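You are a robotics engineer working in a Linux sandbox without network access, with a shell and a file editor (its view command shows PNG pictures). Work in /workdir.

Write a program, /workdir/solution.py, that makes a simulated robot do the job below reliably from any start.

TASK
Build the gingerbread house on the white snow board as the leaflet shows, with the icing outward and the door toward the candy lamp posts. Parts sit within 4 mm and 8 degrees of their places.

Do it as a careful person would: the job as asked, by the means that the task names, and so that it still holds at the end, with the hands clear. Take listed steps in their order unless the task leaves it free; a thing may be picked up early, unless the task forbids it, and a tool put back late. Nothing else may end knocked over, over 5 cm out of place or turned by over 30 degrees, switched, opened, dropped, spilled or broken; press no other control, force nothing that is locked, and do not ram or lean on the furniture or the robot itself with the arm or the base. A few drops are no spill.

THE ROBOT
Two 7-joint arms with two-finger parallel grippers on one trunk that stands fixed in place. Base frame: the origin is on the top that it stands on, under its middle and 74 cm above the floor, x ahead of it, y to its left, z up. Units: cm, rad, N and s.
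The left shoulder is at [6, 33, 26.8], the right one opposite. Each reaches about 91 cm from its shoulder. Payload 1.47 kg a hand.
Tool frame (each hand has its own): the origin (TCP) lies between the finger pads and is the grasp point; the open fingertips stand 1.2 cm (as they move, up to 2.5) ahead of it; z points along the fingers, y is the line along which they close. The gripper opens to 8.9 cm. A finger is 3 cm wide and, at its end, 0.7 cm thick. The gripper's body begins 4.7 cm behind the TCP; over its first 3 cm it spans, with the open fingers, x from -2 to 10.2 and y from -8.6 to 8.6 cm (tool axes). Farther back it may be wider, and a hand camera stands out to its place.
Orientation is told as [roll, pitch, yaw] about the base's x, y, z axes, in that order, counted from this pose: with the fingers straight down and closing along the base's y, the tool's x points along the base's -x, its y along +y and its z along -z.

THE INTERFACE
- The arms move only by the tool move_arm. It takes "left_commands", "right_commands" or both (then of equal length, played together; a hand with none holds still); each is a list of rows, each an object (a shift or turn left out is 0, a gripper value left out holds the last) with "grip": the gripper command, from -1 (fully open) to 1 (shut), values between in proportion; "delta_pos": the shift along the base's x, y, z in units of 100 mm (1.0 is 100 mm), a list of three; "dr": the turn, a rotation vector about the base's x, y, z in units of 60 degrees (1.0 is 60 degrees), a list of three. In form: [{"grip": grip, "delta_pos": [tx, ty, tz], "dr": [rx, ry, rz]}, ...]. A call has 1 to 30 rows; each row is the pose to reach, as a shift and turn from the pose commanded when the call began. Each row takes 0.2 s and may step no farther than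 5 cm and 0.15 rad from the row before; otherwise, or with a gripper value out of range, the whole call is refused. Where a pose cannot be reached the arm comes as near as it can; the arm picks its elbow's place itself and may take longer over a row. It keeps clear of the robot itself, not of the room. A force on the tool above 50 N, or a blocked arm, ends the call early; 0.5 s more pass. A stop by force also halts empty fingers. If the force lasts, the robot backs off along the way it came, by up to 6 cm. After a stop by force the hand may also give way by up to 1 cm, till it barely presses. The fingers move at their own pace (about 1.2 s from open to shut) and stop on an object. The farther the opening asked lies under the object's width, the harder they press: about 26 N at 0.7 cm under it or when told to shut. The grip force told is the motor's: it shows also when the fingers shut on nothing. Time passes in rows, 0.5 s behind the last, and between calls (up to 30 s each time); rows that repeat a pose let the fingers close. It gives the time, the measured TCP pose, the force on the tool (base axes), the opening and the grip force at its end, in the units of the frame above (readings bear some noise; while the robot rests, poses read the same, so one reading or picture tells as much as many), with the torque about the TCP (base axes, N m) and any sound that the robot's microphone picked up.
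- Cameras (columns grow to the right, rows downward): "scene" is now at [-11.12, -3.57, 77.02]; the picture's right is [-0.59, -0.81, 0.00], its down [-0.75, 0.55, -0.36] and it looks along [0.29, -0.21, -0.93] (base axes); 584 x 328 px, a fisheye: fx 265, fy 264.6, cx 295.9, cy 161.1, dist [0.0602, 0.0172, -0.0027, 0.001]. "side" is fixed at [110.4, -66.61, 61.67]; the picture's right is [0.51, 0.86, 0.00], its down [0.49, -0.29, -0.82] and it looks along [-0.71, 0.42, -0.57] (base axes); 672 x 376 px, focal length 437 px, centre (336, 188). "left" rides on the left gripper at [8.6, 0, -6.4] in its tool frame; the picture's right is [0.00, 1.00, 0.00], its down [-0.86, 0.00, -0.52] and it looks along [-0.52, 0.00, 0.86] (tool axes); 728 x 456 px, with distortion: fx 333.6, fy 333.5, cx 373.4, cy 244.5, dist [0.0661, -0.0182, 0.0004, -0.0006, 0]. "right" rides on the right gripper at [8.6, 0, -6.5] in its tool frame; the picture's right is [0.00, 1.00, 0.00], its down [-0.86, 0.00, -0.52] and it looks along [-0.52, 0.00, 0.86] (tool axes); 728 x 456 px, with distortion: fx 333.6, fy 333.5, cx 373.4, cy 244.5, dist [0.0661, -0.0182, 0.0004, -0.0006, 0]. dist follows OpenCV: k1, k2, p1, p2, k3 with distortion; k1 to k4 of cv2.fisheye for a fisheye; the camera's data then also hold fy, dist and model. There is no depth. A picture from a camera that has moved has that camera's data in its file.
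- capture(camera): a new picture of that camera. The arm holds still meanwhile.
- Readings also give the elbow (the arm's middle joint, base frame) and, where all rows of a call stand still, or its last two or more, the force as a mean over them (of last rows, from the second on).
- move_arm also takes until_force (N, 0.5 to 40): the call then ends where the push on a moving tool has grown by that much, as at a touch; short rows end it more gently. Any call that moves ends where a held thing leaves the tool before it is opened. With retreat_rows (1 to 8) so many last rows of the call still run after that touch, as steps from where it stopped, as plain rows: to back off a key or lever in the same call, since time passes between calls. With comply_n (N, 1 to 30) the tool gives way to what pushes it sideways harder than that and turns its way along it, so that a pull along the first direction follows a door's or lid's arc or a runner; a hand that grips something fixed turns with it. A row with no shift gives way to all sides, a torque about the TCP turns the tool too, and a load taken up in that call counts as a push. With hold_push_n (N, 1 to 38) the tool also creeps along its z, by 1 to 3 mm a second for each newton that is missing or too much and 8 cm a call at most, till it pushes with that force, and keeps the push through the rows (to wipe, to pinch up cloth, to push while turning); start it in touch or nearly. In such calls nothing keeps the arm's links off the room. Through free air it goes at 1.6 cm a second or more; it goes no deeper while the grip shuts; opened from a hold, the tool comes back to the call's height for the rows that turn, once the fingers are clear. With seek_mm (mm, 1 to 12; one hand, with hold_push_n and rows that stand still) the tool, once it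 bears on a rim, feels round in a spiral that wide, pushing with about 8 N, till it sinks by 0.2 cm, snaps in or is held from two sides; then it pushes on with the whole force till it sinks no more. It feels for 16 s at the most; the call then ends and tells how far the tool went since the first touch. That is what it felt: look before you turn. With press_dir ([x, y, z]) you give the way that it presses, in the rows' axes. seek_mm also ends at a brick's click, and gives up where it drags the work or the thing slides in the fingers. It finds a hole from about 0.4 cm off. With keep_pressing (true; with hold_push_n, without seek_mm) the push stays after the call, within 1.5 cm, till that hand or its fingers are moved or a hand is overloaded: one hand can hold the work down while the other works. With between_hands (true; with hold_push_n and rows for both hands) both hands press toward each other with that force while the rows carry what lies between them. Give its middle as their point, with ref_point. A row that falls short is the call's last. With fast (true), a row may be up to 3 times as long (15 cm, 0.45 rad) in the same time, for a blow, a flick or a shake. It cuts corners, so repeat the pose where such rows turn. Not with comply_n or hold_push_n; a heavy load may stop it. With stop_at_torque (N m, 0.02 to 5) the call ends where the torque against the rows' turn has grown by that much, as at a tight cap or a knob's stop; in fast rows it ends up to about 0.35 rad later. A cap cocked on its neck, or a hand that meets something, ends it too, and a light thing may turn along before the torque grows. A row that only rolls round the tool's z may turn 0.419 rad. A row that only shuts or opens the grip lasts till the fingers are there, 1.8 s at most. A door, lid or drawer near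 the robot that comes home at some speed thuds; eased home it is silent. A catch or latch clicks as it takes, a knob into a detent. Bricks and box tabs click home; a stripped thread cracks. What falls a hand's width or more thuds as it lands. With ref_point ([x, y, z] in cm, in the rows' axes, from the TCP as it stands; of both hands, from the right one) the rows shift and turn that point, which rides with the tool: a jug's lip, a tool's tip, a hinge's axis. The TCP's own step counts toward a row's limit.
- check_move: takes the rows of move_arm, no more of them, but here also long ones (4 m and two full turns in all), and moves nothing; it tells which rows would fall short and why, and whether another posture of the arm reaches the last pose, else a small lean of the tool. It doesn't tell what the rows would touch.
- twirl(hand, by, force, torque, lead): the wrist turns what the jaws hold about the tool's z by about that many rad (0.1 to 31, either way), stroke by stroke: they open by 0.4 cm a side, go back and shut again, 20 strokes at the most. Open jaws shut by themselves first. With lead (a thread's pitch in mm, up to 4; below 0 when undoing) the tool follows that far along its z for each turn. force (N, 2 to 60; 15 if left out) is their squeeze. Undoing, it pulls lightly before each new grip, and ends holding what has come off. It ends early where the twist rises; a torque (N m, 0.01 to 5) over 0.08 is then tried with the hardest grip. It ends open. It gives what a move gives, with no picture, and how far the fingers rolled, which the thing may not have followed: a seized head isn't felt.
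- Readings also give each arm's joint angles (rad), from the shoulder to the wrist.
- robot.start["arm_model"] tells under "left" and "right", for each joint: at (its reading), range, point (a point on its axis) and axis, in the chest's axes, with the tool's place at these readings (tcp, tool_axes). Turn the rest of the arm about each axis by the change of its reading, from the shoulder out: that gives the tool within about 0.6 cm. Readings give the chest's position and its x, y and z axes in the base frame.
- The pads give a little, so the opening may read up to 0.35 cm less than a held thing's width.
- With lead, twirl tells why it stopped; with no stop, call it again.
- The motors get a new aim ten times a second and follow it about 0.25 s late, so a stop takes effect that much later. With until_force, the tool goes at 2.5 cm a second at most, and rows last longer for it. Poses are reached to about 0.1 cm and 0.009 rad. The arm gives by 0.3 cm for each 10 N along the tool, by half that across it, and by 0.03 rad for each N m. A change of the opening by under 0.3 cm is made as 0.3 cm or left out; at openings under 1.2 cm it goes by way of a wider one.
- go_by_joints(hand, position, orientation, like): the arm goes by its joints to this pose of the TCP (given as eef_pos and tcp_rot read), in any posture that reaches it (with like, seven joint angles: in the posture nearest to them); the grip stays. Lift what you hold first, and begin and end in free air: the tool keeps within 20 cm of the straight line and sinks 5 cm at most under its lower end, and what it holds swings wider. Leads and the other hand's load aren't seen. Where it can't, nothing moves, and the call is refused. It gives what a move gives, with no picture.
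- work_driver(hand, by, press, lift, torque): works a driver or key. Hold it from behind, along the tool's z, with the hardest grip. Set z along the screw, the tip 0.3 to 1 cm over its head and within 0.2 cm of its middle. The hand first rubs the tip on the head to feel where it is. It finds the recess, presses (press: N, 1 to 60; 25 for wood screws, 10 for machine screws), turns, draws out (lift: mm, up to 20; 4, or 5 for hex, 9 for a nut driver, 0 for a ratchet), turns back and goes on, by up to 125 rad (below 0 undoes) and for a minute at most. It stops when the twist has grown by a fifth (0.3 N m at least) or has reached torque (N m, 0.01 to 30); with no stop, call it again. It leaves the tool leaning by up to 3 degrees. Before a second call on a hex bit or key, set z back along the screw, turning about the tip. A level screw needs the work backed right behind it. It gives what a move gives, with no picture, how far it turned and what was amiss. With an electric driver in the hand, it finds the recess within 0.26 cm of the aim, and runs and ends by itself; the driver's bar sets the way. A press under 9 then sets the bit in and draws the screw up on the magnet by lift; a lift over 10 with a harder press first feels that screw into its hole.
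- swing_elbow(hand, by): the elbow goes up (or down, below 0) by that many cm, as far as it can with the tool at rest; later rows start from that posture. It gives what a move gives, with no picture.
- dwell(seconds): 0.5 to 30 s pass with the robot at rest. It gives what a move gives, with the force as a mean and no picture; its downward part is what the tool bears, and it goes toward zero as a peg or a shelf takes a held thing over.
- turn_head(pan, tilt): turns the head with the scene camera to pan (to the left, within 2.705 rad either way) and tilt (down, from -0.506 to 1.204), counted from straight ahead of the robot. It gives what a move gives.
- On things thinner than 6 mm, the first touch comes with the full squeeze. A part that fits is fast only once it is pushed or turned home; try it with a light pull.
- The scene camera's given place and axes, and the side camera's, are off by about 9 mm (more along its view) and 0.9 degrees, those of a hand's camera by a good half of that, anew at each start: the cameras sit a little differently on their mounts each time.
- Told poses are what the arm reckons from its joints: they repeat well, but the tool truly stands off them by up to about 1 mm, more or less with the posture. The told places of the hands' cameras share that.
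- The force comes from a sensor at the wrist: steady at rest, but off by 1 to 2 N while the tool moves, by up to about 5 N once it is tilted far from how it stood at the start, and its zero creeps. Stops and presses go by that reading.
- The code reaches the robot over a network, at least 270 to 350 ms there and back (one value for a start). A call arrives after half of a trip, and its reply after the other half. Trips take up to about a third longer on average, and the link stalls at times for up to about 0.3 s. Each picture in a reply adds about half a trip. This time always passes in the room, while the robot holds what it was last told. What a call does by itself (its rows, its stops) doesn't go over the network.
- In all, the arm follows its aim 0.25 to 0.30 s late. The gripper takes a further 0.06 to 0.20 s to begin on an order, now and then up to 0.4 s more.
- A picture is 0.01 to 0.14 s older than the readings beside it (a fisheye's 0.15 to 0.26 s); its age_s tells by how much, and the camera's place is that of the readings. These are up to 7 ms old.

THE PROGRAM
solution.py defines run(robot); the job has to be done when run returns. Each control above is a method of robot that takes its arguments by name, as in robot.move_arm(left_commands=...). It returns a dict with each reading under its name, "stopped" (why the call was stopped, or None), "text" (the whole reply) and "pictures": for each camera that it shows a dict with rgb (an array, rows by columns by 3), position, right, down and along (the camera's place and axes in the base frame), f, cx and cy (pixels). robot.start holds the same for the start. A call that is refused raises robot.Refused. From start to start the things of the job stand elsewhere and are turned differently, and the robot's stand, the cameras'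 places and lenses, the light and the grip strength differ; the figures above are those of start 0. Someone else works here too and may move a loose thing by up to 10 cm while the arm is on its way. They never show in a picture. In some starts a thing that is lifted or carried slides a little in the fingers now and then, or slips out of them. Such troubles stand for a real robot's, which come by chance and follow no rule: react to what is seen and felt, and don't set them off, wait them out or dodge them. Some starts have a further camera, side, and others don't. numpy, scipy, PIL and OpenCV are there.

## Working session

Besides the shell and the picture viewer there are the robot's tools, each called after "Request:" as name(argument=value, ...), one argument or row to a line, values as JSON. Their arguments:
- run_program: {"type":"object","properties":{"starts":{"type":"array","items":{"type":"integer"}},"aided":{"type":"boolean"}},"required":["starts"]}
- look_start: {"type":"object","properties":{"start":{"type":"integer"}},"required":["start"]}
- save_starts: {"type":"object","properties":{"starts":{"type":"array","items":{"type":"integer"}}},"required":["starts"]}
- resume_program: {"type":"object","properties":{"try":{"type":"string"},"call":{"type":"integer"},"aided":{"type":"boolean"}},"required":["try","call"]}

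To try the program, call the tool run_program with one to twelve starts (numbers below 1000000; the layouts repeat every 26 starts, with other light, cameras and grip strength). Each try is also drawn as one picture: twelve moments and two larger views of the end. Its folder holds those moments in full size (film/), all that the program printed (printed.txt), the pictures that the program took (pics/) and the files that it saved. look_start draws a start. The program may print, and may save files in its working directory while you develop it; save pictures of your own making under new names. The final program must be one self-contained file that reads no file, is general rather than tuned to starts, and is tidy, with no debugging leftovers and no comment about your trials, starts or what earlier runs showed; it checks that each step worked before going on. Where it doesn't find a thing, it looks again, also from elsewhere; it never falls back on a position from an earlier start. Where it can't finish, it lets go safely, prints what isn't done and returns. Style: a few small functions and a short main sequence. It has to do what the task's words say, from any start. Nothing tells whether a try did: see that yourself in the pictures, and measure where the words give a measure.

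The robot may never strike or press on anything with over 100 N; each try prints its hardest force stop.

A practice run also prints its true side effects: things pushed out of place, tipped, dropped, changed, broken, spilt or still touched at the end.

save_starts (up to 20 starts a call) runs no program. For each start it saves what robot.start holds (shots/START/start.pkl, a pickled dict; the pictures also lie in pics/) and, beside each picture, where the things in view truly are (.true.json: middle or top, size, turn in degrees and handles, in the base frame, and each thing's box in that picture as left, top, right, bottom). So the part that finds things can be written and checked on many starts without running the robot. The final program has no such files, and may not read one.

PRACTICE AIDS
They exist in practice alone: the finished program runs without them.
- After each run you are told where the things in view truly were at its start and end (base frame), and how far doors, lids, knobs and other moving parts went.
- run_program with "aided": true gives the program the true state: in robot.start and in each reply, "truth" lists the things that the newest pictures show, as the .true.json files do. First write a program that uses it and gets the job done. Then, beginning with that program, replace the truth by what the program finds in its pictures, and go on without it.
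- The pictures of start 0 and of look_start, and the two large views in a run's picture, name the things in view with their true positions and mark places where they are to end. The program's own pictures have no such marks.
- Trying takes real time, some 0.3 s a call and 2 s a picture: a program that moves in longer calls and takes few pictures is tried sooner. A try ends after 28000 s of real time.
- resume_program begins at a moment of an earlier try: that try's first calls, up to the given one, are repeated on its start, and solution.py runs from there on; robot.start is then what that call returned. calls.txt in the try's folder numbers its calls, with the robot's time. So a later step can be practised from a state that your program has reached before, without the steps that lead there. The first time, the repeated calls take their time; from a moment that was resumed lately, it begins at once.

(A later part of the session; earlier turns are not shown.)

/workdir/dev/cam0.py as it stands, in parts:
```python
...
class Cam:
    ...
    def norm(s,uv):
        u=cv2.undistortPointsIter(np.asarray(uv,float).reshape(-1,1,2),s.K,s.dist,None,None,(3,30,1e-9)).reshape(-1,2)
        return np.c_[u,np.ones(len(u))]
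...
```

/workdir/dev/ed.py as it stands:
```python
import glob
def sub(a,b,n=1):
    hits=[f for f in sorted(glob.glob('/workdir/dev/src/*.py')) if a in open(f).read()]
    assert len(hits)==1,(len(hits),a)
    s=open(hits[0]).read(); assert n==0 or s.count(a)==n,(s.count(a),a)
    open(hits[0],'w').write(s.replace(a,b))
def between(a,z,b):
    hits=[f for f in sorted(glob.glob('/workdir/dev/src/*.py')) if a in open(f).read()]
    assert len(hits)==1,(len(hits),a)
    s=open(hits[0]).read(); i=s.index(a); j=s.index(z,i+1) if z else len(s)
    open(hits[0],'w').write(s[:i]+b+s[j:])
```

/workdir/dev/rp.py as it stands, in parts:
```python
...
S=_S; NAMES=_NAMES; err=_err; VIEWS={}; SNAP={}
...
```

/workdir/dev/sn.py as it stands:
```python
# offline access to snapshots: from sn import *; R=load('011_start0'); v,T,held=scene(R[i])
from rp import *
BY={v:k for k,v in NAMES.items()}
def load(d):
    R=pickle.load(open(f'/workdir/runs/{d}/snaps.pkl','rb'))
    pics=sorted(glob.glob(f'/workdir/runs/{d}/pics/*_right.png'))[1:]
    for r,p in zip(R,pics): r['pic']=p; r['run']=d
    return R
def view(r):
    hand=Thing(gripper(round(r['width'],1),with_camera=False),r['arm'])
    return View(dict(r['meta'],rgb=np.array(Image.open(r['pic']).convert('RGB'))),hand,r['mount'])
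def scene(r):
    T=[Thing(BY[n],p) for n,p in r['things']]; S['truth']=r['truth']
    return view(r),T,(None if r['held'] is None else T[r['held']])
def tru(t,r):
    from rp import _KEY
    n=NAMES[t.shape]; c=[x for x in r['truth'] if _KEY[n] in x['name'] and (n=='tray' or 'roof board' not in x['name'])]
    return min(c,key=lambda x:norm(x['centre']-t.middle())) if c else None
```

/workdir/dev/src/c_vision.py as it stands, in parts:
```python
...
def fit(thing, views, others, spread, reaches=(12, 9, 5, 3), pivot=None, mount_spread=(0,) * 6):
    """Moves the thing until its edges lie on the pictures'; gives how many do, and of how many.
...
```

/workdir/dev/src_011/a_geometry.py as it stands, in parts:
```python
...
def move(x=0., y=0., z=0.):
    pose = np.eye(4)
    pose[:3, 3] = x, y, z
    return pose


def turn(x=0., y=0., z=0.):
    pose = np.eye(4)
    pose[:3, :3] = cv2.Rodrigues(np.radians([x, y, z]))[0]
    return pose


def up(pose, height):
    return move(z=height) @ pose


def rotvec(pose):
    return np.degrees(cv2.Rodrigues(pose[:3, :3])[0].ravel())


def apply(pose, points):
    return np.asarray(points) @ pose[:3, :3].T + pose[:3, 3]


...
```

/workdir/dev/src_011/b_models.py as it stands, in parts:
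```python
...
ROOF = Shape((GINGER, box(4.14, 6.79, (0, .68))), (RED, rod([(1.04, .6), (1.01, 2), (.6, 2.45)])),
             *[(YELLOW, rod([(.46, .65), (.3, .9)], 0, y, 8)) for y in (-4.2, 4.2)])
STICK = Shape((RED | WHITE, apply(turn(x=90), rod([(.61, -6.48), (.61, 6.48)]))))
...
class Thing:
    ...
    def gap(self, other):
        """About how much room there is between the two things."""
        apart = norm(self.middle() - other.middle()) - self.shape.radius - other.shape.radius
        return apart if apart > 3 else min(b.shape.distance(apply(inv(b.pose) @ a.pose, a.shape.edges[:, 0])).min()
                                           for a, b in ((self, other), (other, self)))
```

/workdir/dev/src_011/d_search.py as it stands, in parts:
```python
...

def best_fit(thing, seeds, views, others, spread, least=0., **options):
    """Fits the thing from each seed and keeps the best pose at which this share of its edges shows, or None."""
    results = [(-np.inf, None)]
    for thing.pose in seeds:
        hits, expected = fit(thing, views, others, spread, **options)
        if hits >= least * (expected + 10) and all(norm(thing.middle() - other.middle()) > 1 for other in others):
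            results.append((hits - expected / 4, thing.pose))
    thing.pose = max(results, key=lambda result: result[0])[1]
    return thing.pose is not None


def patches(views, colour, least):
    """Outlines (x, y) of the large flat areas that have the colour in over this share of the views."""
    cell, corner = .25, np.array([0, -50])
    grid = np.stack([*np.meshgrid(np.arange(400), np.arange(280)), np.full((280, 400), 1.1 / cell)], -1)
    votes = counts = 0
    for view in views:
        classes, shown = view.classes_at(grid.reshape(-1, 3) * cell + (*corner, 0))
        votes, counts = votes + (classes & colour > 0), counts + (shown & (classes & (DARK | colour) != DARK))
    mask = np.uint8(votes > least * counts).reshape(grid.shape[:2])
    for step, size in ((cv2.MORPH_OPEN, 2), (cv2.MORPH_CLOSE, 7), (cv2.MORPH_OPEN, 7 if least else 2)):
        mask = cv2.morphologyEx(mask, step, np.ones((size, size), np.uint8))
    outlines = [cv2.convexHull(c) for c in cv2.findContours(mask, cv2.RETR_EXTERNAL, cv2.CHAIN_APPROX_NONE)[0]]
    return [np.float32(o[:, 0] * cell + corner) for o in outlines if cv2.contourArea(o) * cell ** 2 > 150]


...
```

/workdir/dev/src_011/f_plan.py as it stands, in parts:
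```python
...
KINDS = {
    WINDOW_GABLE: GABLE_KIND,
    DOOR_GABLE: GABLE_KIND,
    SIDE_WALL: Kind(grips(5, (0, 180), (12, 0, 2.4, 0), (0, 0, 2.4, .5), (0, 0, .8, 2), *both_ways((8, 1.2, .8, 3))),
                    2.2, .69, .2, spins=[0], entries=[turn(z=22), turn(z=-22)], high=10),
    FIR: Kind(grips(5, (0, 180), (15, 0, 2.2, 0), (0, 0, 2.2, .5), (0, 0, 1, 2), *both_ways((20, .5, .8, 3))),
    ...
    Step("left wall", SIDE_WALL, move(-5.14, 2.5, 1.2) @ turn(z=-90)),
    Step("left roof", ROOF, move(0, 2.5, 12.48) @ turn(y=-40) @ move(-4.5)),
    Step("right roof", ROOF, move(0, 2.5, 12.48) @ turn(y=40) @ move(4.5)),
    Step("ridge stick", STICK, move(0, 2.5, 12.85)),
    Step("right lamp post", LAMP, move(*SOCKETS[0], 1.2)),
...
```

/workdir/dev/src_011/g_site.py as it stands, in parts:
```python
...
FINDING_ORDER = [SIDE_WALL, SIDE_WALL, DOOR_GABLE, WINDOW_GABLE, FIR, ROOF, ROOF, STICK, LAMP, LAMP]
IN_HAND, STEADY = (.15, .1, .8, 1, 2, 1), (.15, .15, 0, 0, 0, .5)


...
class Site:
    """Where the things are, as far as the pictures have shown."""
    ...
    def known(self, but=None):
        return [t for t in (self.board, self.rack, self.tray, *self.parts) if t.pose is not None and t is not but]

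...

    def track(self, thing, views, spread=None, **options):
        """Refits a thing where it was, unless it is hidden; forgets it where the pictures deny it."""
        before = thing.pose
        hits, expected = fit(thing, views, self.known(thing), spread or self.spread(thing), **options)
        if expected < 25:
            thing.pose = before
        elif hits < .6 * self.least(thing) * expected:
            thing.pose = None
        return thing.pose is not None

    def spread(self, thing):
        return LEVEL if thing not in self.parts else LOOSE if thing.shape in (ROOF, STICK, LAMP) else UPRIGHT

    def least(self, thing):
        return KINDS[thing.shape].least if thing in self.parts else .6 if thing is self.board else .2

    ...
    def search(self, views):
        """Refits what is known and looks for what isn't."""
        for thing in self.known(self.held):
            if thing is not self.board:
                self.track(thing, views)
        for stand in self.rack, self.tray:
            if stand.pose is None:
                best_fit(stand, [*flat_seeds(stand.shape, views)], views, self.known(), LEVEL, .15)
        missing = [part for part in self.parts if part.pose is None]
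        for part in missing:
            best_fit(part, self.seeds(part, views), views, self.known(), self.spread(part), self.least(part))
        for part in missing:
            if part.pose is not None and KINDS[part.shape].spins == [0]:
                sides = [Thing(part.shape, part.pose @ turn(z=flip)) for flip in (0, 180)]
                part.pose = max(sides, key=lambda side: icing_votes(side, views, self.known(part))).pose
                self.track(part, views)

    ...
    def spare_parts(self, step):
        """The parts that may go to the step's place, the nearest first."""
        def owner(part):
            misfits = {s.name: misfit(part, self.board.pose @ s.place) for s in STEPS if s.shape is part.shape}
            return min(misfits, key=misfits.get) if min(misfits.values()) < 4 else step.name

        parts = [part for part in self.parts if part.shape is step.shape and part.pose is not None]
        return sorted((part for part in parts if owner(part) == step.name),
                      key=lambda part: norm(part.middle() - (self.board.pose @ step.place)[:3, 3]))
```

```bash
cd /workdir/dev && python3 - <<'E'
from ed import *
# ---- best_fit / track
between('def best_fit(','def patches(','''def best_fit(thing, seeds, views, others, spread, least=0., chance=.25, favour=0, **options):
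    """Fits the thing from each seed and keeps the best pose at which the least share of its edges shows, or None.

    chance is the share that a wrong pose may reach as well; favour is the head start of the first seeds.
    """
    results = [(-np.inf, None)]
    for n, thing.pose in enumerate(seeds):
        hits, expected = fit(thing, views, others, spread, **options)
        if hits >= least * (expected + 10) and all(norm(thing.middle() - other.middle()) > 1 for other in others):
            results.append((hits - chance * expected - favour * np.log1p(n), thing.pose))
    thing.pose = max(results, key=lambda result: result[0])[1]
    return thing.pose is not None


''')
between('    def track(self','    def spread(self','''    def track(self, thing, views, spread=None, seeds=(), **options):
        """Refits a thing where it was or at the seeds, unless it is hidden; forgets it where the pictures deny it."""
        before, others, spread = thing.pose, self.known(thing), spread or self.spread(thing)
        hits, expected = fit(thing, views, others, spread, **options)
        if expected < 20:
            thing.pose = before
        elif hits < .8 * expected and seeds:
            best_fit(thing, seeds, views, others, spread, .6 * self.least(thing), .55, 3, **options)
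        elif hits < .6 * self.least(thing) * expected:
            thing.pose = None
        return thing.pose is not None

    def measure(self, part, views):
        """Refits a part that may have shifted, or may hang askew in its groove."""
        middle = move(*part.shape.middle)
        return self.track(part, views, seeds=[part.pose @ middle @ jolt @ inv(middle) for jolt in JOLTS])

''')
sub('''IN_HAND, STEADY = (.15, .1, .8, 1, 2, 1), (.15, .15, 0, 0, 0, .5)
''','''IN_HAND, STEADY = (.08, .1, .4, 1, 2, 1, .04), (.15, .15, 0, 0, 0, .5)
JOLTS = [np.eye(4), move(z=1.2)] + [jolt for s in (-1, 1) for jolt in (
    move(z=.5) @ turn(y=5 * s), move(y=.35 * s) @ turn(x=-4 * s), move(.6 * s), move(y=.7 * s))]
''')
sub('''            if thing is not self.board:
                self.track(thing, views)
''','''            if thing is not self.board:
                (self.measure if thing in self.parts else self.track)(thing, views)
''')
sub('''        parts = [part for part in self.parts if part.shape is step.shape and part.pose is not None]
        return sorted((part for part in parts if owner(part) == step.name),
''','''        def is_free(part):
            return not any(other.shape in (ROOF, STICK) and other.middle()[2] > part.middle()[2] + 1
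                           and other.gap(part) < .5 for other in self.known(part))

        parts = [part for part in self.parts if part.shape is step.shape and part.pose is not None]
        return sorted((part for part in parts if owner(part) == step.name and is_free(part)),
''')
# ---- places
sub('move(0, 2.5, 12.48) @ turn(y=-40) @ move(-4.5)','move(0, 2.5, 12.57) @ turn(y=-40) @ move(-4.38)')
sub('move(0, 2.5, 12.48) @ turn(y=40) @ move(4.5)','move(0, 2.5, 12.57) @ turn(y=40) @ move(4.38)')
sub('move(0, 2.5, 12.85)','move(0, 2.5, 13.1)')
E
cat > e2.py <<'E'
from sn import *
def regard(site,arm,width,grip0,v):
    part=site.held
    pivot=move(*arm[:3,3])@turn(z=np.degrees(np.arctan2(*arm[1::-1,1]))-90)
    squash=arm@np.diag([1,width/KINDS[part.shape].thickness,1,1])@inv(arm)
    taken=arm@inv(grip0)
    seeds=[up(taken,-s) for s in np.arange(0,4,.5)]+[arm@turn(y=a)@inv(grip0) for a in (-6,6,-13,13)]
    part.pose=squash@taken
    ok=site.track(part,[v],IN_HAND,[squash@s for s in seeds],pivot=pivot)
    return ok
bad=0;N=0
for d in ('011_start0','011_start1','011_start4'):
    for r in load(d):
        if r['held'] is None or 'regard' not in r['caller']: continue
        v,T,h=scene(r)
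        if NAMES[h.shape] not in sys.argv[1]: continue
        site=Site(); site.board,site.rack,site.tray=T[:3]; site.parts=T[3:]; site.held=h
        p0=r['arm']@inv(r['grip0']); h.pose=p0; x=tru(h,r); true=(x['centre']-h.middle())@p0[:3,:3]
        ok=regard(site,r['arm'],r['width'],r['grip0'],v); N+=1
        if not ok: print(d[-1],r['n'],NAMES[h.shape],'none'); continue
        e=(h.middle()-apply(p0,h.shape.middle))@p0[:3,:3]
        if abs(e-true).max()>float(sys.argv[2]): print(d[-1],r['n'],NAMES[h.shape],'foot',x['foot_top_z'][0],'true',true.round(1),'ERR',e-true,'rot',rotvec(inv(p0)@h.pose).round(1),'s %.2f'%np.linalg.det(h.pose),S['fit'])
print(N)
E
python3 e2.py window,door,side,roof,stick,lamp .28 | sed 's/  */ /g' | cut -c1-170
```

```text
Traceback (most recent call last):
  File "/workdir/dev/e2.py", line 19, in <module>
    ok=regard(site,r['arm'],r['width'],r['grip0'],v); N+=1
  File "/workdir/dev/e2.py", line 9, in regard
    ok=site.track(part,[v],IN_HAND,[squash@s for s in seeds],pivot=pivot)
  File "<string>", line 1015, in g
  File "<string>", line 717, in track
  File "<string>", line 1015, in g
  File "<string>", line 1021, in _bf
  File "<string>", line 990, in _log
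KeyError: 'out'
```

```bash
cd /workdir/dev; ls; cat build.sh; wc -l src/*.py; cat src/a_geometry.py src/b_models.py
```

```text
an3.py
ba.py
base0.py
build.sh
cam0.py
corr0.npy
dims.py
dump011.py
e1.py
e2.py
e3.py
e4.py
ed.py
exp1.py
exp2.py
exp3.py
exp4.py
final.py
kin.py
mont.py
rect.py
rp.py
sn.py
src
src_011
t1.py
t2.py
t3.py
t4.py
t5.py
tl.py
wrap.py
x_fir.py
x_insert.py
#!/bin/bash
cd /workdir; cat dev/src/*.py > dev/final.py
if [ "$1" = final ]; then cp dev/final.py solution.py; else cat dev/final.py dev/wrap.py > solution.py; fi
python3 -c "exec(open('/workdir/solution.py').read())" && wc -l solution.py
  112 src/a_geometry.py
   78 src/b_models.py
  138 src/c_vision.py
  102 src/d_search.py
  123 src/e_arm.py
  116 src/f_plan.py
  124 src/g_site.py
  188 src/h_build.py
  981 total
"""Builds the gingerbread house with the right arm, guided by its hand camera.

Every thing is a union of coloured convex solids. These models are fitted to the edges in the
pictures, and they tell where the hand has room. Poses are 4 x 4 matrices; units are cm and degrees.
"""
import functools
import heapq
import itertools
from collections import Counter, namedtuple

import cv2
import numpy as np
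from numpy.linalg import inv, norm
from scipy import ndimage
from scipy.spatial import ConvexHull

ANY, WHITE, DARK, GINGER, BLUE, RED, YELLOW, GREEN, GRIPPER = 0, *(1 << n for n in range(8))

# ---------------------------------------------------------------- geometry


def move(x=0., y=0., z=0.):
    pose = np.eye(4)
    pose[:3, 3] = x, y, z
    return pose


def turn(x=0., y=0., z=0.):
    pose = np.eye(4)
    pose[:3, :3] = cv2.Rodrigues(np.radians([x, y, z]))[0]
    return pose


def up(pose, height):
    return move(z=height) @ pose


def rotvec(pose):
    return np.degrees(cv2.Rodrigues(pose[:3, :3])[0].ravel())


def apply(pose, points):
    return np.asarray(points) @ pose[:3, :3].T + pose[:3, 3]


def unit(vectors):
    return vectors / (norm(vectors, axis=-1, keepdims=True) + 1e-12)


def box(xs, ys, zs):
    """Corners of a box; a single number stands for plus and minus that much."""
    return np.array(list(itertools.product(*[s if np.ndim(s) else (-s, s) for s in (xs, ys, zs)])), float)


def bevelled(xs, ys, zs):
    """Corners of a box with bevelled top edges."""
    inward = np.array([.2, -.2])
    return np.vstack([box(xs, ys, (zs[0], zs[1] - .2)), box(xs + inward, ys + inward, zs)])


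def plate(half_outline, ys=(-.35, .35), sides=(-1, 1)):
    """Corners of an upright plate, from its outline (x, z) on one side of the middle."""
    return np.array([(s * x, y, z) for x, z in half_outline for s in sides for y in ys], float)


def rod(profile, x=0., y=0., facets=12):
    """Corners of an upright round thing, from its profile (radius, z)."""
    angles = (np.arange(facets) + .5) * 2 * np.pi / facets
    return np.array([(x + r * np.cos(a), y + r * np.sin(a), z) for r, z in profile for a in angles])


class Shape:
    """A union of convex solids, each given as (colour, corners)."""

    def __init__(self, *solids):
        planes, edges, marks = [], [], []
        for colour, corners in solids:
            first = len(edges)
            hull = ConvexHull(corners)
            planes.append(np.unique(hull.equations.round(4) + 0., axis=0))
            for i, k in np.argwhere(hull.neighbors > np.arange(len(hull.neighbors))[:, None]):
                normals = hull.equations[[i, hull.neighbors[i, k]], :3]
                if normals[0] @ normals[1] < .999:
                    a, b = corners[np.delete(hull.simplices[i], k)]
                    count = int(1 + 3 * norm(b - a) ** .6)
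                    edges += [(a + (b - a) * (j + .5) / count, unit(b - a), *normals) for j in range(count)]
            marks += [(*(.8 * edge[0] + .2 * corners.mean(0)), colour & ~(WHITE | DARK)) for edge in edges[first::4]]
        self.planes = np.vstack(planes).astype(np.float32)
        self.firsts = np.cumsum([0] + [len(p) for p in planes[:-1]])
        self.colours = np.array([colour for colour, _ in solids])
        self.edges, self.marks = np.array(edges), np.array(marks)
        corners = np.vstack([corners for _, corners in solids])
        self.middle = (corners.min(0) + corners.max(0)) / 2
        self.radius = norm(corners - self.middle, axis=1).max()

    def cast(self, origin, rays):
        """Distance, colour and normal of the first face that each ray meets."""
        slope = self.planes[:, :3] @ rays.T.astype(np.float32) + np.float32(1e-9)
        depth = -(self.planes @ np.float32([*origin, 1]))[:, None] / slope
        front = np.where(slope < 0, depth, -np.inf)
        enter = np.maximum.reduceat(front, self.firsts)
        leave = np.minimum.reduceat(np.where(slope > 0, depth, np.inf), self.firsts)
        enter[(enter > leave) | (enter < 0)] = np.inf
        first = enter.min(0)
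        return first, self.colours[enter.argmin(0)], self.planes[(front == first).argmax(0), :3]

    def distance(self, points):
        """About how far each point lies outside the shape (below 0 inside)."""
        heights = self.planes[:, :3] @ points.T.astype(np.float32) + self.planes[:, 3:]
        return np.maximum.reduceat(heights, self.firsts).min(0)


# ---------------------------------------------------------------- the things

HSV_RANGES = {  # hue in degrees, saturation and value from 0 to 1
    WHITE: ((0, 360), (0, .25), (.33, 1)),
    DARK: ((0, 360), (0, 1), (0, .36)),
    GINGER: ((6, 27), (.3, 1), (.04, 1)),
    BLUE: ((190, 230), (.25, 1), (.08, 1)),
    RED: ((-25, 7), (.25, 1), (.12, 1)),
    YELLOW: ((38, 65), (.58, 1), (.25, 1)),
    GREEN: ((85, 175), (.22, 1), (.08, 1)),
}
FACE = (-.4, 0)  # icing lies on a wall's -y side
GABLE = [(GINGER, box(5.48, .345, (0, 3.95))), (GINGER, plate([(5.48, 3.95), (7.09, 5.29), (.3, 11)]))] + [
    (GINGER, plate([(7.09, 5.29), (7.72, 6.06), (7.24, 6.47), (6.58, 5.69)], sides=[s])) for s in (-1, 1)]
WINDOW_GABLE = Shape(*GABLE, (YELLOW | WHITE, box(1.8, FACE, (3.2, 6.9))))
DOOR_GABLE = Shape(*GABLE, (RED | WHITE, plate([(1.6, .6), (1.6, 4.7), (1.15, 5.65), (0, 6.15)], FACE)))
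SIDE_WALL = Shape((GINGER, box(4.98, .345, (0, 6.28))),
                  *[(YELLOW | WHITE, box((s, s * 3.6), FACE, (2.25, 5))) for s in (-1, 1)])
TIERS = np.array([[(2.6, 1.6), (1.25, 3.3)], [(2, 3.3), (.9, 4.9)], [(1.4, 4.9), (.2, 6.5)]])
FIR = Shape((GINGER, box(.97, .345, (0, 1.6))), (GINGER, plate([(.2, 6.5), (0, 6.8)])),
            *[(GINGER, plate(tier)) for tier in TIERS],
            *[(GREEN, plate(tier - (.2, 0), (-.37, .37))) for tier in TIERS])
ROOF = Shape((GINGER, box(4.14, 6.79, (0, .68))), (RED, rod([(1.04, .6), (1.01, 2), (.6, 2.45)])),
             *[(YELLOW, rod([(.46, .65), (.3, .9)], 0, y, 8)) for y in (-4.2, 4.2)])
STICK = Shape((RED | WHITE, apply(turn(x=90), rod([(.61, -6.48), (.61, 6.48)]))))
LAMP = Shape((GREEN | WHITE | DARK, rod([(.48, 0), (.48, 4.05)])),
             (YELLOW, rod([(.81, 4.05), (.81, 5.05), (.35, 5.5)])))
SOCKETS, SLOT = [(2.8, -7.8), (-2.8, -7.8)], (8, -7.2)
BOARD = Shape(
    (WHITE, bevelled((-11.48, 11.48), (-10.48, 10.48), (.85, 1.26))), (ANY, box(11.48, 10.48, (0, .85))),
    (DARK, box(5.53, (-3.33, 8.33), (1.2, 2.24))), (WHITE, bevelled((-4.75, 4.75), (-2.54, 7.54), (1.2, 2.5))),
    *[(WHITE, bevelled(xs, (-4.1, 9.1), (1.2, 2.44))) for xs in ((-6.35, -5.53), (5.53, 6.35))],
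    *[(WHITE, bevelled((-6.35, 6.35), ys, (1.2, 2.44))) for ys in ((-4.1, -3.33), (8.33, 9.1))],
    *[(GINGER, rod([(.59, 1.1), (.59, 1.28)], *at)) for at in ((0, -5.4), (.2, -7.1), (-.2, -8.8))],
    *[(WHITE, rod([(1.1, 1.2), (1.1, 2.34)], *at)) for at in SOCKETS],
    *[(DARK, rod([(.53, 2), (.53, 2.35)], *at)) for at in SOCKETS],
    (WHITE, box(1.8, 1.15, (1.2, 2.24)) + (*SLOT, 0)), (DARK, box(1.01, .38, (2, 2.25)) + (*SLOT, 0)))
RACK_SLOTS = (11.2, 5.6, 0, -5.6, -11.2)
RACK = Shape((ANY, box(8.5, 13.75, (0, .99))), (BLUE, box(7.9, 13.15, (.5, 1))),
             *[(ANY, box(4 if y > -9 else 1.6, (y + s * .5, y + s), (.9, 2.33)))
               for y in RACK_SLOTS for s in (-1, 1)],
             *[(ANY, rod([(1.15, .9), (1.15, 2.25)], x, -11.8, 8)) for x in (-6.6, 6.6)])
TRAY = Shape((ANY, box(8.5, 14.25, (0, .99))), (BLUE, box(7.9, 13.65, (.5, 1))),
             *[(ANY, box((x - .4, x + .4), (-12.7, -9.7), (.9, 2.05))) for x in (-4, 4)])
FIXTURES = Shape((ANY, box((-20, 120), 80, (-10, 0))), (ANY, rod([(5.5, 0), (5.5, 70)])),  # table, mast, arm's foot
                 (ANY, rod([(6.3, 0), (6.3, 1.3)], 6, -33)), (ANY, rod([(5, 0), (5, 30)], 6, -33)))
TIP = 2.5  # nearly shut fingertips stand this far ahead of the TCP


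@functools.cache
def gripper(width, with_camera=True):
    """The hand in its tool frame, opened to this width."""
    gap, tip = width / 2, np.sqrt(30.25 - (width / 2 - .9) ** 2) - 3
    solids = [np.vstack([box(2.2, 5.2, (-4.7, -6)), box(3.6, 4.8, (-15, -16))]), box(3.7, 3.7, (-16, -30))]
    for s in (-1, 1):
        solids += [box(1.5, (s * gap, s * (gap + .65)), (tip - 1, tip)),
                   box(1.5, (s * gap, s * (gap + 1.3)), (tip - 7, tip - 1)),
                   np.array([(x, s * (gap + y), tip - z) for x in (-.6, .6)
                             for y, z in ((1.3, 4.1), (5.1, 6.3), (4.6, 8), (1.3, 6))])]
    return Shape(*[(GRIPPER, corners) for corners in solids + with_camera * [box((2, 10.8), 1.3, (-6.4, -9.7))]])


class Thing:
    """A shape at a pose; the pose is None while the thing isn't found."""

    def __init__(self, shape, pose=None):
        self.shape, self.pose = shape, pose

    def middle(self):
        return apply(self.pose, self.shape.middle)

    def gap(self, other):
        """About how much room there is between the two things."""
        apart = norm(self.middle() - other.middle()) - self.shape.radius - other.shape.radius
        return apart if apart > 3 else min(b.shape.distance(apply(inv(b.pose) @ a.pose, a.shape.edges[:, 0])).min()
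                                           for a, b in ((self, other), (other, self)))
```

```bash
cd /workdir/dev; cat src/c_vision.py src/d_search.py
```

```text
# ---------------------------------------------------------------- vision

SIDE = 2.5  # the colours of an edge are read this many pixels to either side of it


def colour_classes(rgb):
    hue, saturation, value = cv2.split(cv2.cvtColor(rgb, cv2.COLOR_RGB2HSV))
    classes = np.zeros(hue.shape, np.uint8)
    for colour, (h, s, v) in HSV_RANGES.items():
        classes[((hue - h[0]) % 360 <= h[1] - h[0]) & (s[0] <= saturation) & (saturation <= s[1])
                & (v[0] <= value) & (value <= v[1])] |= colour
    return classes


class View:
    """A picture of the hand camera; mount is that camera's offset from its told place."""

    def __init__(self, picture, hand, mount):
        self.rgb = cv2.GaussianBlur(np.float32(picture["rgb"] / 255), (0, 0), .7)
        self.classes = colour_classes(self.rgb)
        self.lens = np.array([[picture["f"], 0, picture["cx"]], [0, picture["fy"], picture["cy"]], [0, 0, 1]])
        self.dist = np.array(picture["dist"], float)
        axes = np.transpose([picture["right"], picture["down"], picture["along"]])
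        self.told = move(*picture["position"]) @ turn(*rotvec(axes))
        self.pose, self.hand = self.told @ mount, hand

    def project(self, points, pose=None):
        x, y, z = apply(inv(self.pose if pose is None else pose), points).T
        z = np.maximum(z, .4 * np.hypot(x, y) + 1e-6)
        x, y, (k1, k2, p1, p2) = x / z, y / z, self.dist[:4]
        r = x * x + y * y
        gain = 1 + k1 * r + k2 * r * r + 2 * p1 * y + 2 * p2 * x
        return np.transpose([x * gain + p2 * r, y * gain + p1 * r]) * self.lens.diagonal()[:2] + self.lens[:2, 2]

    def rays(self, pixels):
        flat = cv2.undistortPoints(np.float64(pixels).reshape(-1, 1, 2), self.lens, self.dist)[:, 0]
        return unit(np.c_[flat, np.ones(len(flat))]) @ self.pose[:3, :3].T

    def shows(self, pixels, margin=5):
        return ((pixels > margin) & (pixels < np.array(self.classes.shape[::-1]) - 1 - margin)).all(-1)

    def classes_at(self, points):
        """The colour classes seen at these points, 0 outside the picture."""
        pixels = self.project(points).round().astype(int)
        shown = self.shows(pixels)
        return self.classes[pixels[:, 1] * shown, pixels[:, 0] * shown] * shown, shown

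    def expect(self, pixels, things):
        """Distance, colour and normal of what the things would show at these pixels."""
        rays, eye = self.rays(pixels), self.pose[:3, 3]
        depth, colour, normal = np.full(len(rays), np.inf), np.zeros(len(rays), int), np.zeros(rays.shape)
        for thing in (self.hand, *things):
            near = np.flatnonzero(norm(np.cross(thing.middle() - eye, rays), axis=1) < thing.shape.radius)
            if len(near):
                back = inv(thing.pose)
                d, c, n = thing.shape.cast(apply(back, eye), rays[near] @ back[:3, :3].T)
                first = d < depth[near]
                near = near[first]
                depth[near], colour[near], normal[near] = d[first], c[first], n[first] @ thing.pose[:3, :3].T
        return depth, colour, normal

    def edges(self, thing, others):
        """Points on the thing's edges that should show: place, pixel, normal, the two sides' colours."""
        eye, edges = self.pose[:3, 3], thing.shape.edges
        facing = np.einsum("nkj,nj->nk", edges[:, 2:], apply(inv(thing.pose), eye) - edges[:, 0]) > 0
        sharp = (edges[:, 2] * edges[:, 3]).sum(1) < .6
        edges = edges[(facing.sum(1) == 1) | (facing.all(1) & sharp)]
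        edges = edges[self.shows(self.project(apply(thing.pose, edges[:, 0])))]
        if not len(edges):
            return None
        points = apply(thing.pose, edges[:, 0])
        pixels = self.project(points)
        across = unit(self.project(apply(thing.pose, edges[:, 0] + .01 * edges[:, 1])) - pixels)[:, ::-1] * (1, -1)
        probes = np.vstack([pixels - SIDE * across, pixels + SIDE * across, pixels])
        depth, colour, normal = (np.split(a, 3) for a in self.expect(probes, [thing, *others]))
        crease = (colour[0] == GINGER) & ((normal[0] * normal[1]).sum(1) < .8)
        keep = ((colour[0] != colour[1]) | crease) & (depth[2] > norm(points - eye, axis=1) - .03)
        keep &= (colour[0] != GRIPPER) & (colour[1] != GRIPPER)
        return [a[keep] for a in (edges[:, 0], pixels, across, colour[0], colour[1])] if keep.any() else None

    def match(self, pixels, across, before, after, reach):
        """How far across each expected edge a real one with the right colours lies (nan for none)."""
        steps = np.arange(-reach - 1., reach + 2)

        def sample(image, shift, how):
            at = np.float32(pixels[:, None] + across[:, None] * (steps + shift)[:, None])
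            return cv2.remap(image, at, None, how, borderMode=cv2.BORDER_REPLICATE)

        def fits(shift, own, other):
            seen = sample(self.classes, shift, cv2.INTER_NEAREST)
            return np.where(own[:, None] == ANY, seen & other[:, None] == 0, seen & own[:, None] > 0)

        contrast = norm(sample(self.rgb, .7, cv2.INTER_LINEAR) - sample(self.rgb, -.7, cv2.INTER_LINEAR), axis=2)
        left, mid, right = contrast[:, :-2], contrast[:, 1:-1], contrast[:, 2:]
        good = (mid > left) & (mid >= right) & (mid > .025)
        good &= (fits(-SIDE, before, after) & fits(SIDE, after, before))[:, 1:-1]
        offsets = steps[1:-1] + (right - left) / np.maximum(4 * mid - 2 * left - 2 * right, 1e-6)
        merit = np.where(good, np.minimum(mid, .15) / (1 + (2 * offsets / reach) ** 2), 0)
        return np.where(good.any(1), offsets[np.arange(len(pixels)), merit.argmax(1)], np.nan)


def nudge(x):
    """A small shift (x[:3]), turn (x[3:6]) and stretch along y (x[6])."""
    return move(*x[:3]) @ turn(*x[3:6]) @ np.diag([1, 1 + x[6], 1, 1])


def fit(thing, views, others, spread, reaches=(12, 9, 5, 3), pivot=None, mount_spread=(0,) * 6):
    """Moves the thing until its edges lie on the pictures'; gives how many do, and of how many.

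    spread tells how far it may be off along and about its own axes, mount_spread the same for the camera.
    """
    spread = np.array([*spread, 0][:7] + [*mount_spread, 0], float)
    free, total = np.diag(spread)[spread > 0], 0
    pivot = move(*thing.shape.middle) if pivot is None else inv(thing.pose) @ pivot
    for reach in reaches:
        found = [(view, edges) for view in views if (edges := view.edges(thing, others))]
        if not found:
            return 0, 0
        misses = np.concatenate([view.match(*edges[1:], reach) for view, edges in found])

        def shifts(x):
            pose = thing.pose @ pivot @ nudge(x) @ inv(pivot)
            return np.concatenate([((view.project(apply(pose, e[0]), view.pose @ nudge(x[7:])) - e[1]) * e[2]).sum(1)
                                   for view, e in found])

        ok = ~np.isnan(misses)
        slopes, misses = np.transpose([shifts(x * 1e-3) * 1e3 for x in free])[ok], misses[ok]
        step = np.zeros(len(free))
        for scale in np.geomspace(reach, max(reach / 6, .6), 6):
            weighted = slopes.T / (1 + ((misses - slopes @ step) / scale) ** 2) ** 2 / (2 * scale) ** 2
            step = np.linalg.solve(weighted @ slopes + np.eye(len(free)), weighted @ misses - total)
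        total, x = total + step, step @ free
        thing.pose = thing.pose @ pivot @ nudge(x) @ inv(pivot)
        for view in views if any(mount_spread) else ():
            view.pose = view.pose @ nudge(x[7:])
    return int((abs(misses - slopes @ step) < 1.5).sum()), len(ok)


# ---------------------------------------------------------------- searching

LEVEL, UPRIGHT, LOOSE = (1, 1, 0, 0, 0, 3), (.5, .3, .1, 3, 1, 2), (.5, .5, .3, 8, 8, 8)


def best_fit(thing, seeds, views, others, spread, least=0., chance=.25, favour=0, **options):
    """Fits the thing from each seed and keeps the best pose at which the least share of its edges shows, or None.

    chance is the share that a wrong pose may reach as well; favour is the head start of the first seeds.
    """
    results = [(-np.inf, None)]
    for n, thing.pose in enumerate(seeds):
        hits, expected = fit(thing, views, others, spread, **options)
        if hits >= least * (expected + 10) and all(norm(thing.middle() - other.middle()) > 1 for other in others):
            results.append((hits - chance * expected - favour * np.log1p(n), thing.pose))
    thing.pose = max(results, key=lambda result: result[0])[1]
    return thing.pose is not None


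def patches(views, colour, least):
    """Outlines (x, y) of the large flat areas that have the colour in over this share of the views."""
    cell, corner = .25, np.array([0, -50])
    grid = np.stack([*np.meshgrid(np.arange(400), np.arange(280)), np.full((280, 400), 1.1 / cell)], -1)
    votes = counts = 0
    for view in views:
        classes, shown = view.classes_at(grid.reshape(-1, 3) * cell + (*corner, 0))
        votes, counts = votes + (classes & colour > 0), counts + (shown & (classes & (DARK | colour) != DARK))
    mask = np.uint8(votes > least * counts).reshape(grid.shape[:2])
    for step, size in ((cv2.MORPH_OPEN, 2), (cv2.MORPH_CLOSE, 7), (cv2.MORPH_OPEN, 7 if least else 2)):
        mask = cv2.morphologyEx(mask, step, np.ones((size, size), np.uint8))
    outlines = [cv2.convexHull(c) for c in cv2.findContours(mask, cv2.RETR_EXTERNAL, cv2.CHAIN_APPROX_NONE)[0]]
    return [np.float32(o[:, 0] * cell + corner) for o in outlines if cv2.contourArea(o) * cell ** 2 > 150]


def flat_seeds(shape, views):
    """Poses of the board, rack or tray that fit a patch of its colour."""
    size = np.ptp(shape.edges[:, 0, :2], axis=0)
    for outline in patches(views, *((WHITE, .6) if shape is BOARD else (BLUE, 0))):
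        middle, sides, angle = cv2.minAreaRect(outline)
        for quarter in range(4):
            if abs(np.roll(sides, quarter) - size).max() < 5:
                yield move(*middle) @ turn(z=angle + 90 * quarter)


def sightings(view, colour, radius, bridge, known):
    """Eye, ray and likely range of each blob of the colour that no known thing explains."""
    mask = cv2.morphologyEx(view.classes & colour, cv2.MORPH_CLOSE, np.ones((bridge, bridge), np.uint8))
    count, labels, _, centres = cv2.connectedComponentsWithStats(mask)
    sizes = ndimage.maximum(cv2.distanceTransform(mask, cv2.DIST_L2, 3), labels, range(count))
    new = (view.expect(centres, known)[1] & colour == 0) & (sizes > 3)
    return [(view.pose[:3, 3], ray, view.lens[0, 0] * radius / size)
            for ray, size in zip(view.rays(centres)[new], sizes[new])]


def meetings(lines):
    """The places where lines of sight meet each other, the best attested first, or else come down to the table."""
    points = []
    for (a, u, range_a), (b, v, range_b) in itertools.combinations(lines, 2):
        s, t = np.linalg.lstsq(np.c_[u, -v], b - a, rcond=None)[0]
        point, miss = (a + s * u + b + t * v) / 2, norm(a + s * u - b - t * v)
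        if miss < .6 and u @ v < .99 and 0 < point[2] < 16 and .55 < s / range_a < 1.4 and .55 < t / range_b < 1.4:
            points.append(point)
    points, places = np.array(points), []
    while len(points) and len(places) < 12:
        near = norm(points[:, None] - points, axis=2) < 1
        group = near[near.sum(1).argmax()]
        places.append(np.median(points[group], axis=0))
        points = points[~group]
    for eye, ray, likely in lines:
        t = (1.8 - eye[2]) / ray[2]
        if .55 < t / likely < 1.4 and len(places) < 30 and all(norm(eye + t * ray - p) > 1 for p in places):
            places.append(eye + t * ray)
    return places


def loose_seeds(shape, views, known):
    """For each blob like a roof's knob, the stick or a lamp's head, the poses whose colours agree best."""
    colour, radius, bridge, height, leans, spins = {
        ROOF: (RED, 1, 3, 1.6, (0, 15, 40), range(0, 180, 12)),
        STICK: (RED, .75, 13, 0, (0, 25, 55), range(0, 180, 8)),
        LAMP: (YELLOW, .8, 3, 4.7, (0, 30, 60, 73, 86), [0])}[shape]
    turns = np.array([turn(z=way) @ turn(y=lean) @ turn(z=spin) @ move(z=-height) for lean in leans for spin in spins
                      for way in range(0, 360 if lean else 1, 10 if shape is LAMP else 45)])
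    points = np.einsum("tij,nj->tni", turns[:, :3, :3], shape.marks[:, :3]) + turns[:, None, :3, 3]
    for place in meetings([line for view in views for line in sightings(view, colour, radius, bridge, known)]):
        seen = [view.classes_at((points + place).reshape(-1, 3))[0].reshape(len(turns), -1) for view in views]
        agree = (np.array(seen) & shape.marks[:, 3].astype(int) > 0).mean((0, 2))
        agree -= np.maximum(0, -(points + place)[..., 2].min(1))
        yield from (move(*place) @ turns[i] for i in {agree.argmax(), agree[:len(spins)].argmax()})


def icing_votes(wall, views, others):
    """How many more points of the wall's door or windows look iced than plain."""
    votes, points = 0, apply(wall.pose, wall.shape.marks[:, :3])
    for view in views:
        classes, shown = view.classes_at(points)
        expected = view.expect(view.project(points), [wall, *others])[1]
        iced = classes[shown & np.isin(expected, (YELLOW | WHITE, RED | WHITE))] & GINGER == 0
        votes += iced.sum() - (~iced).sum()
    return votes
```

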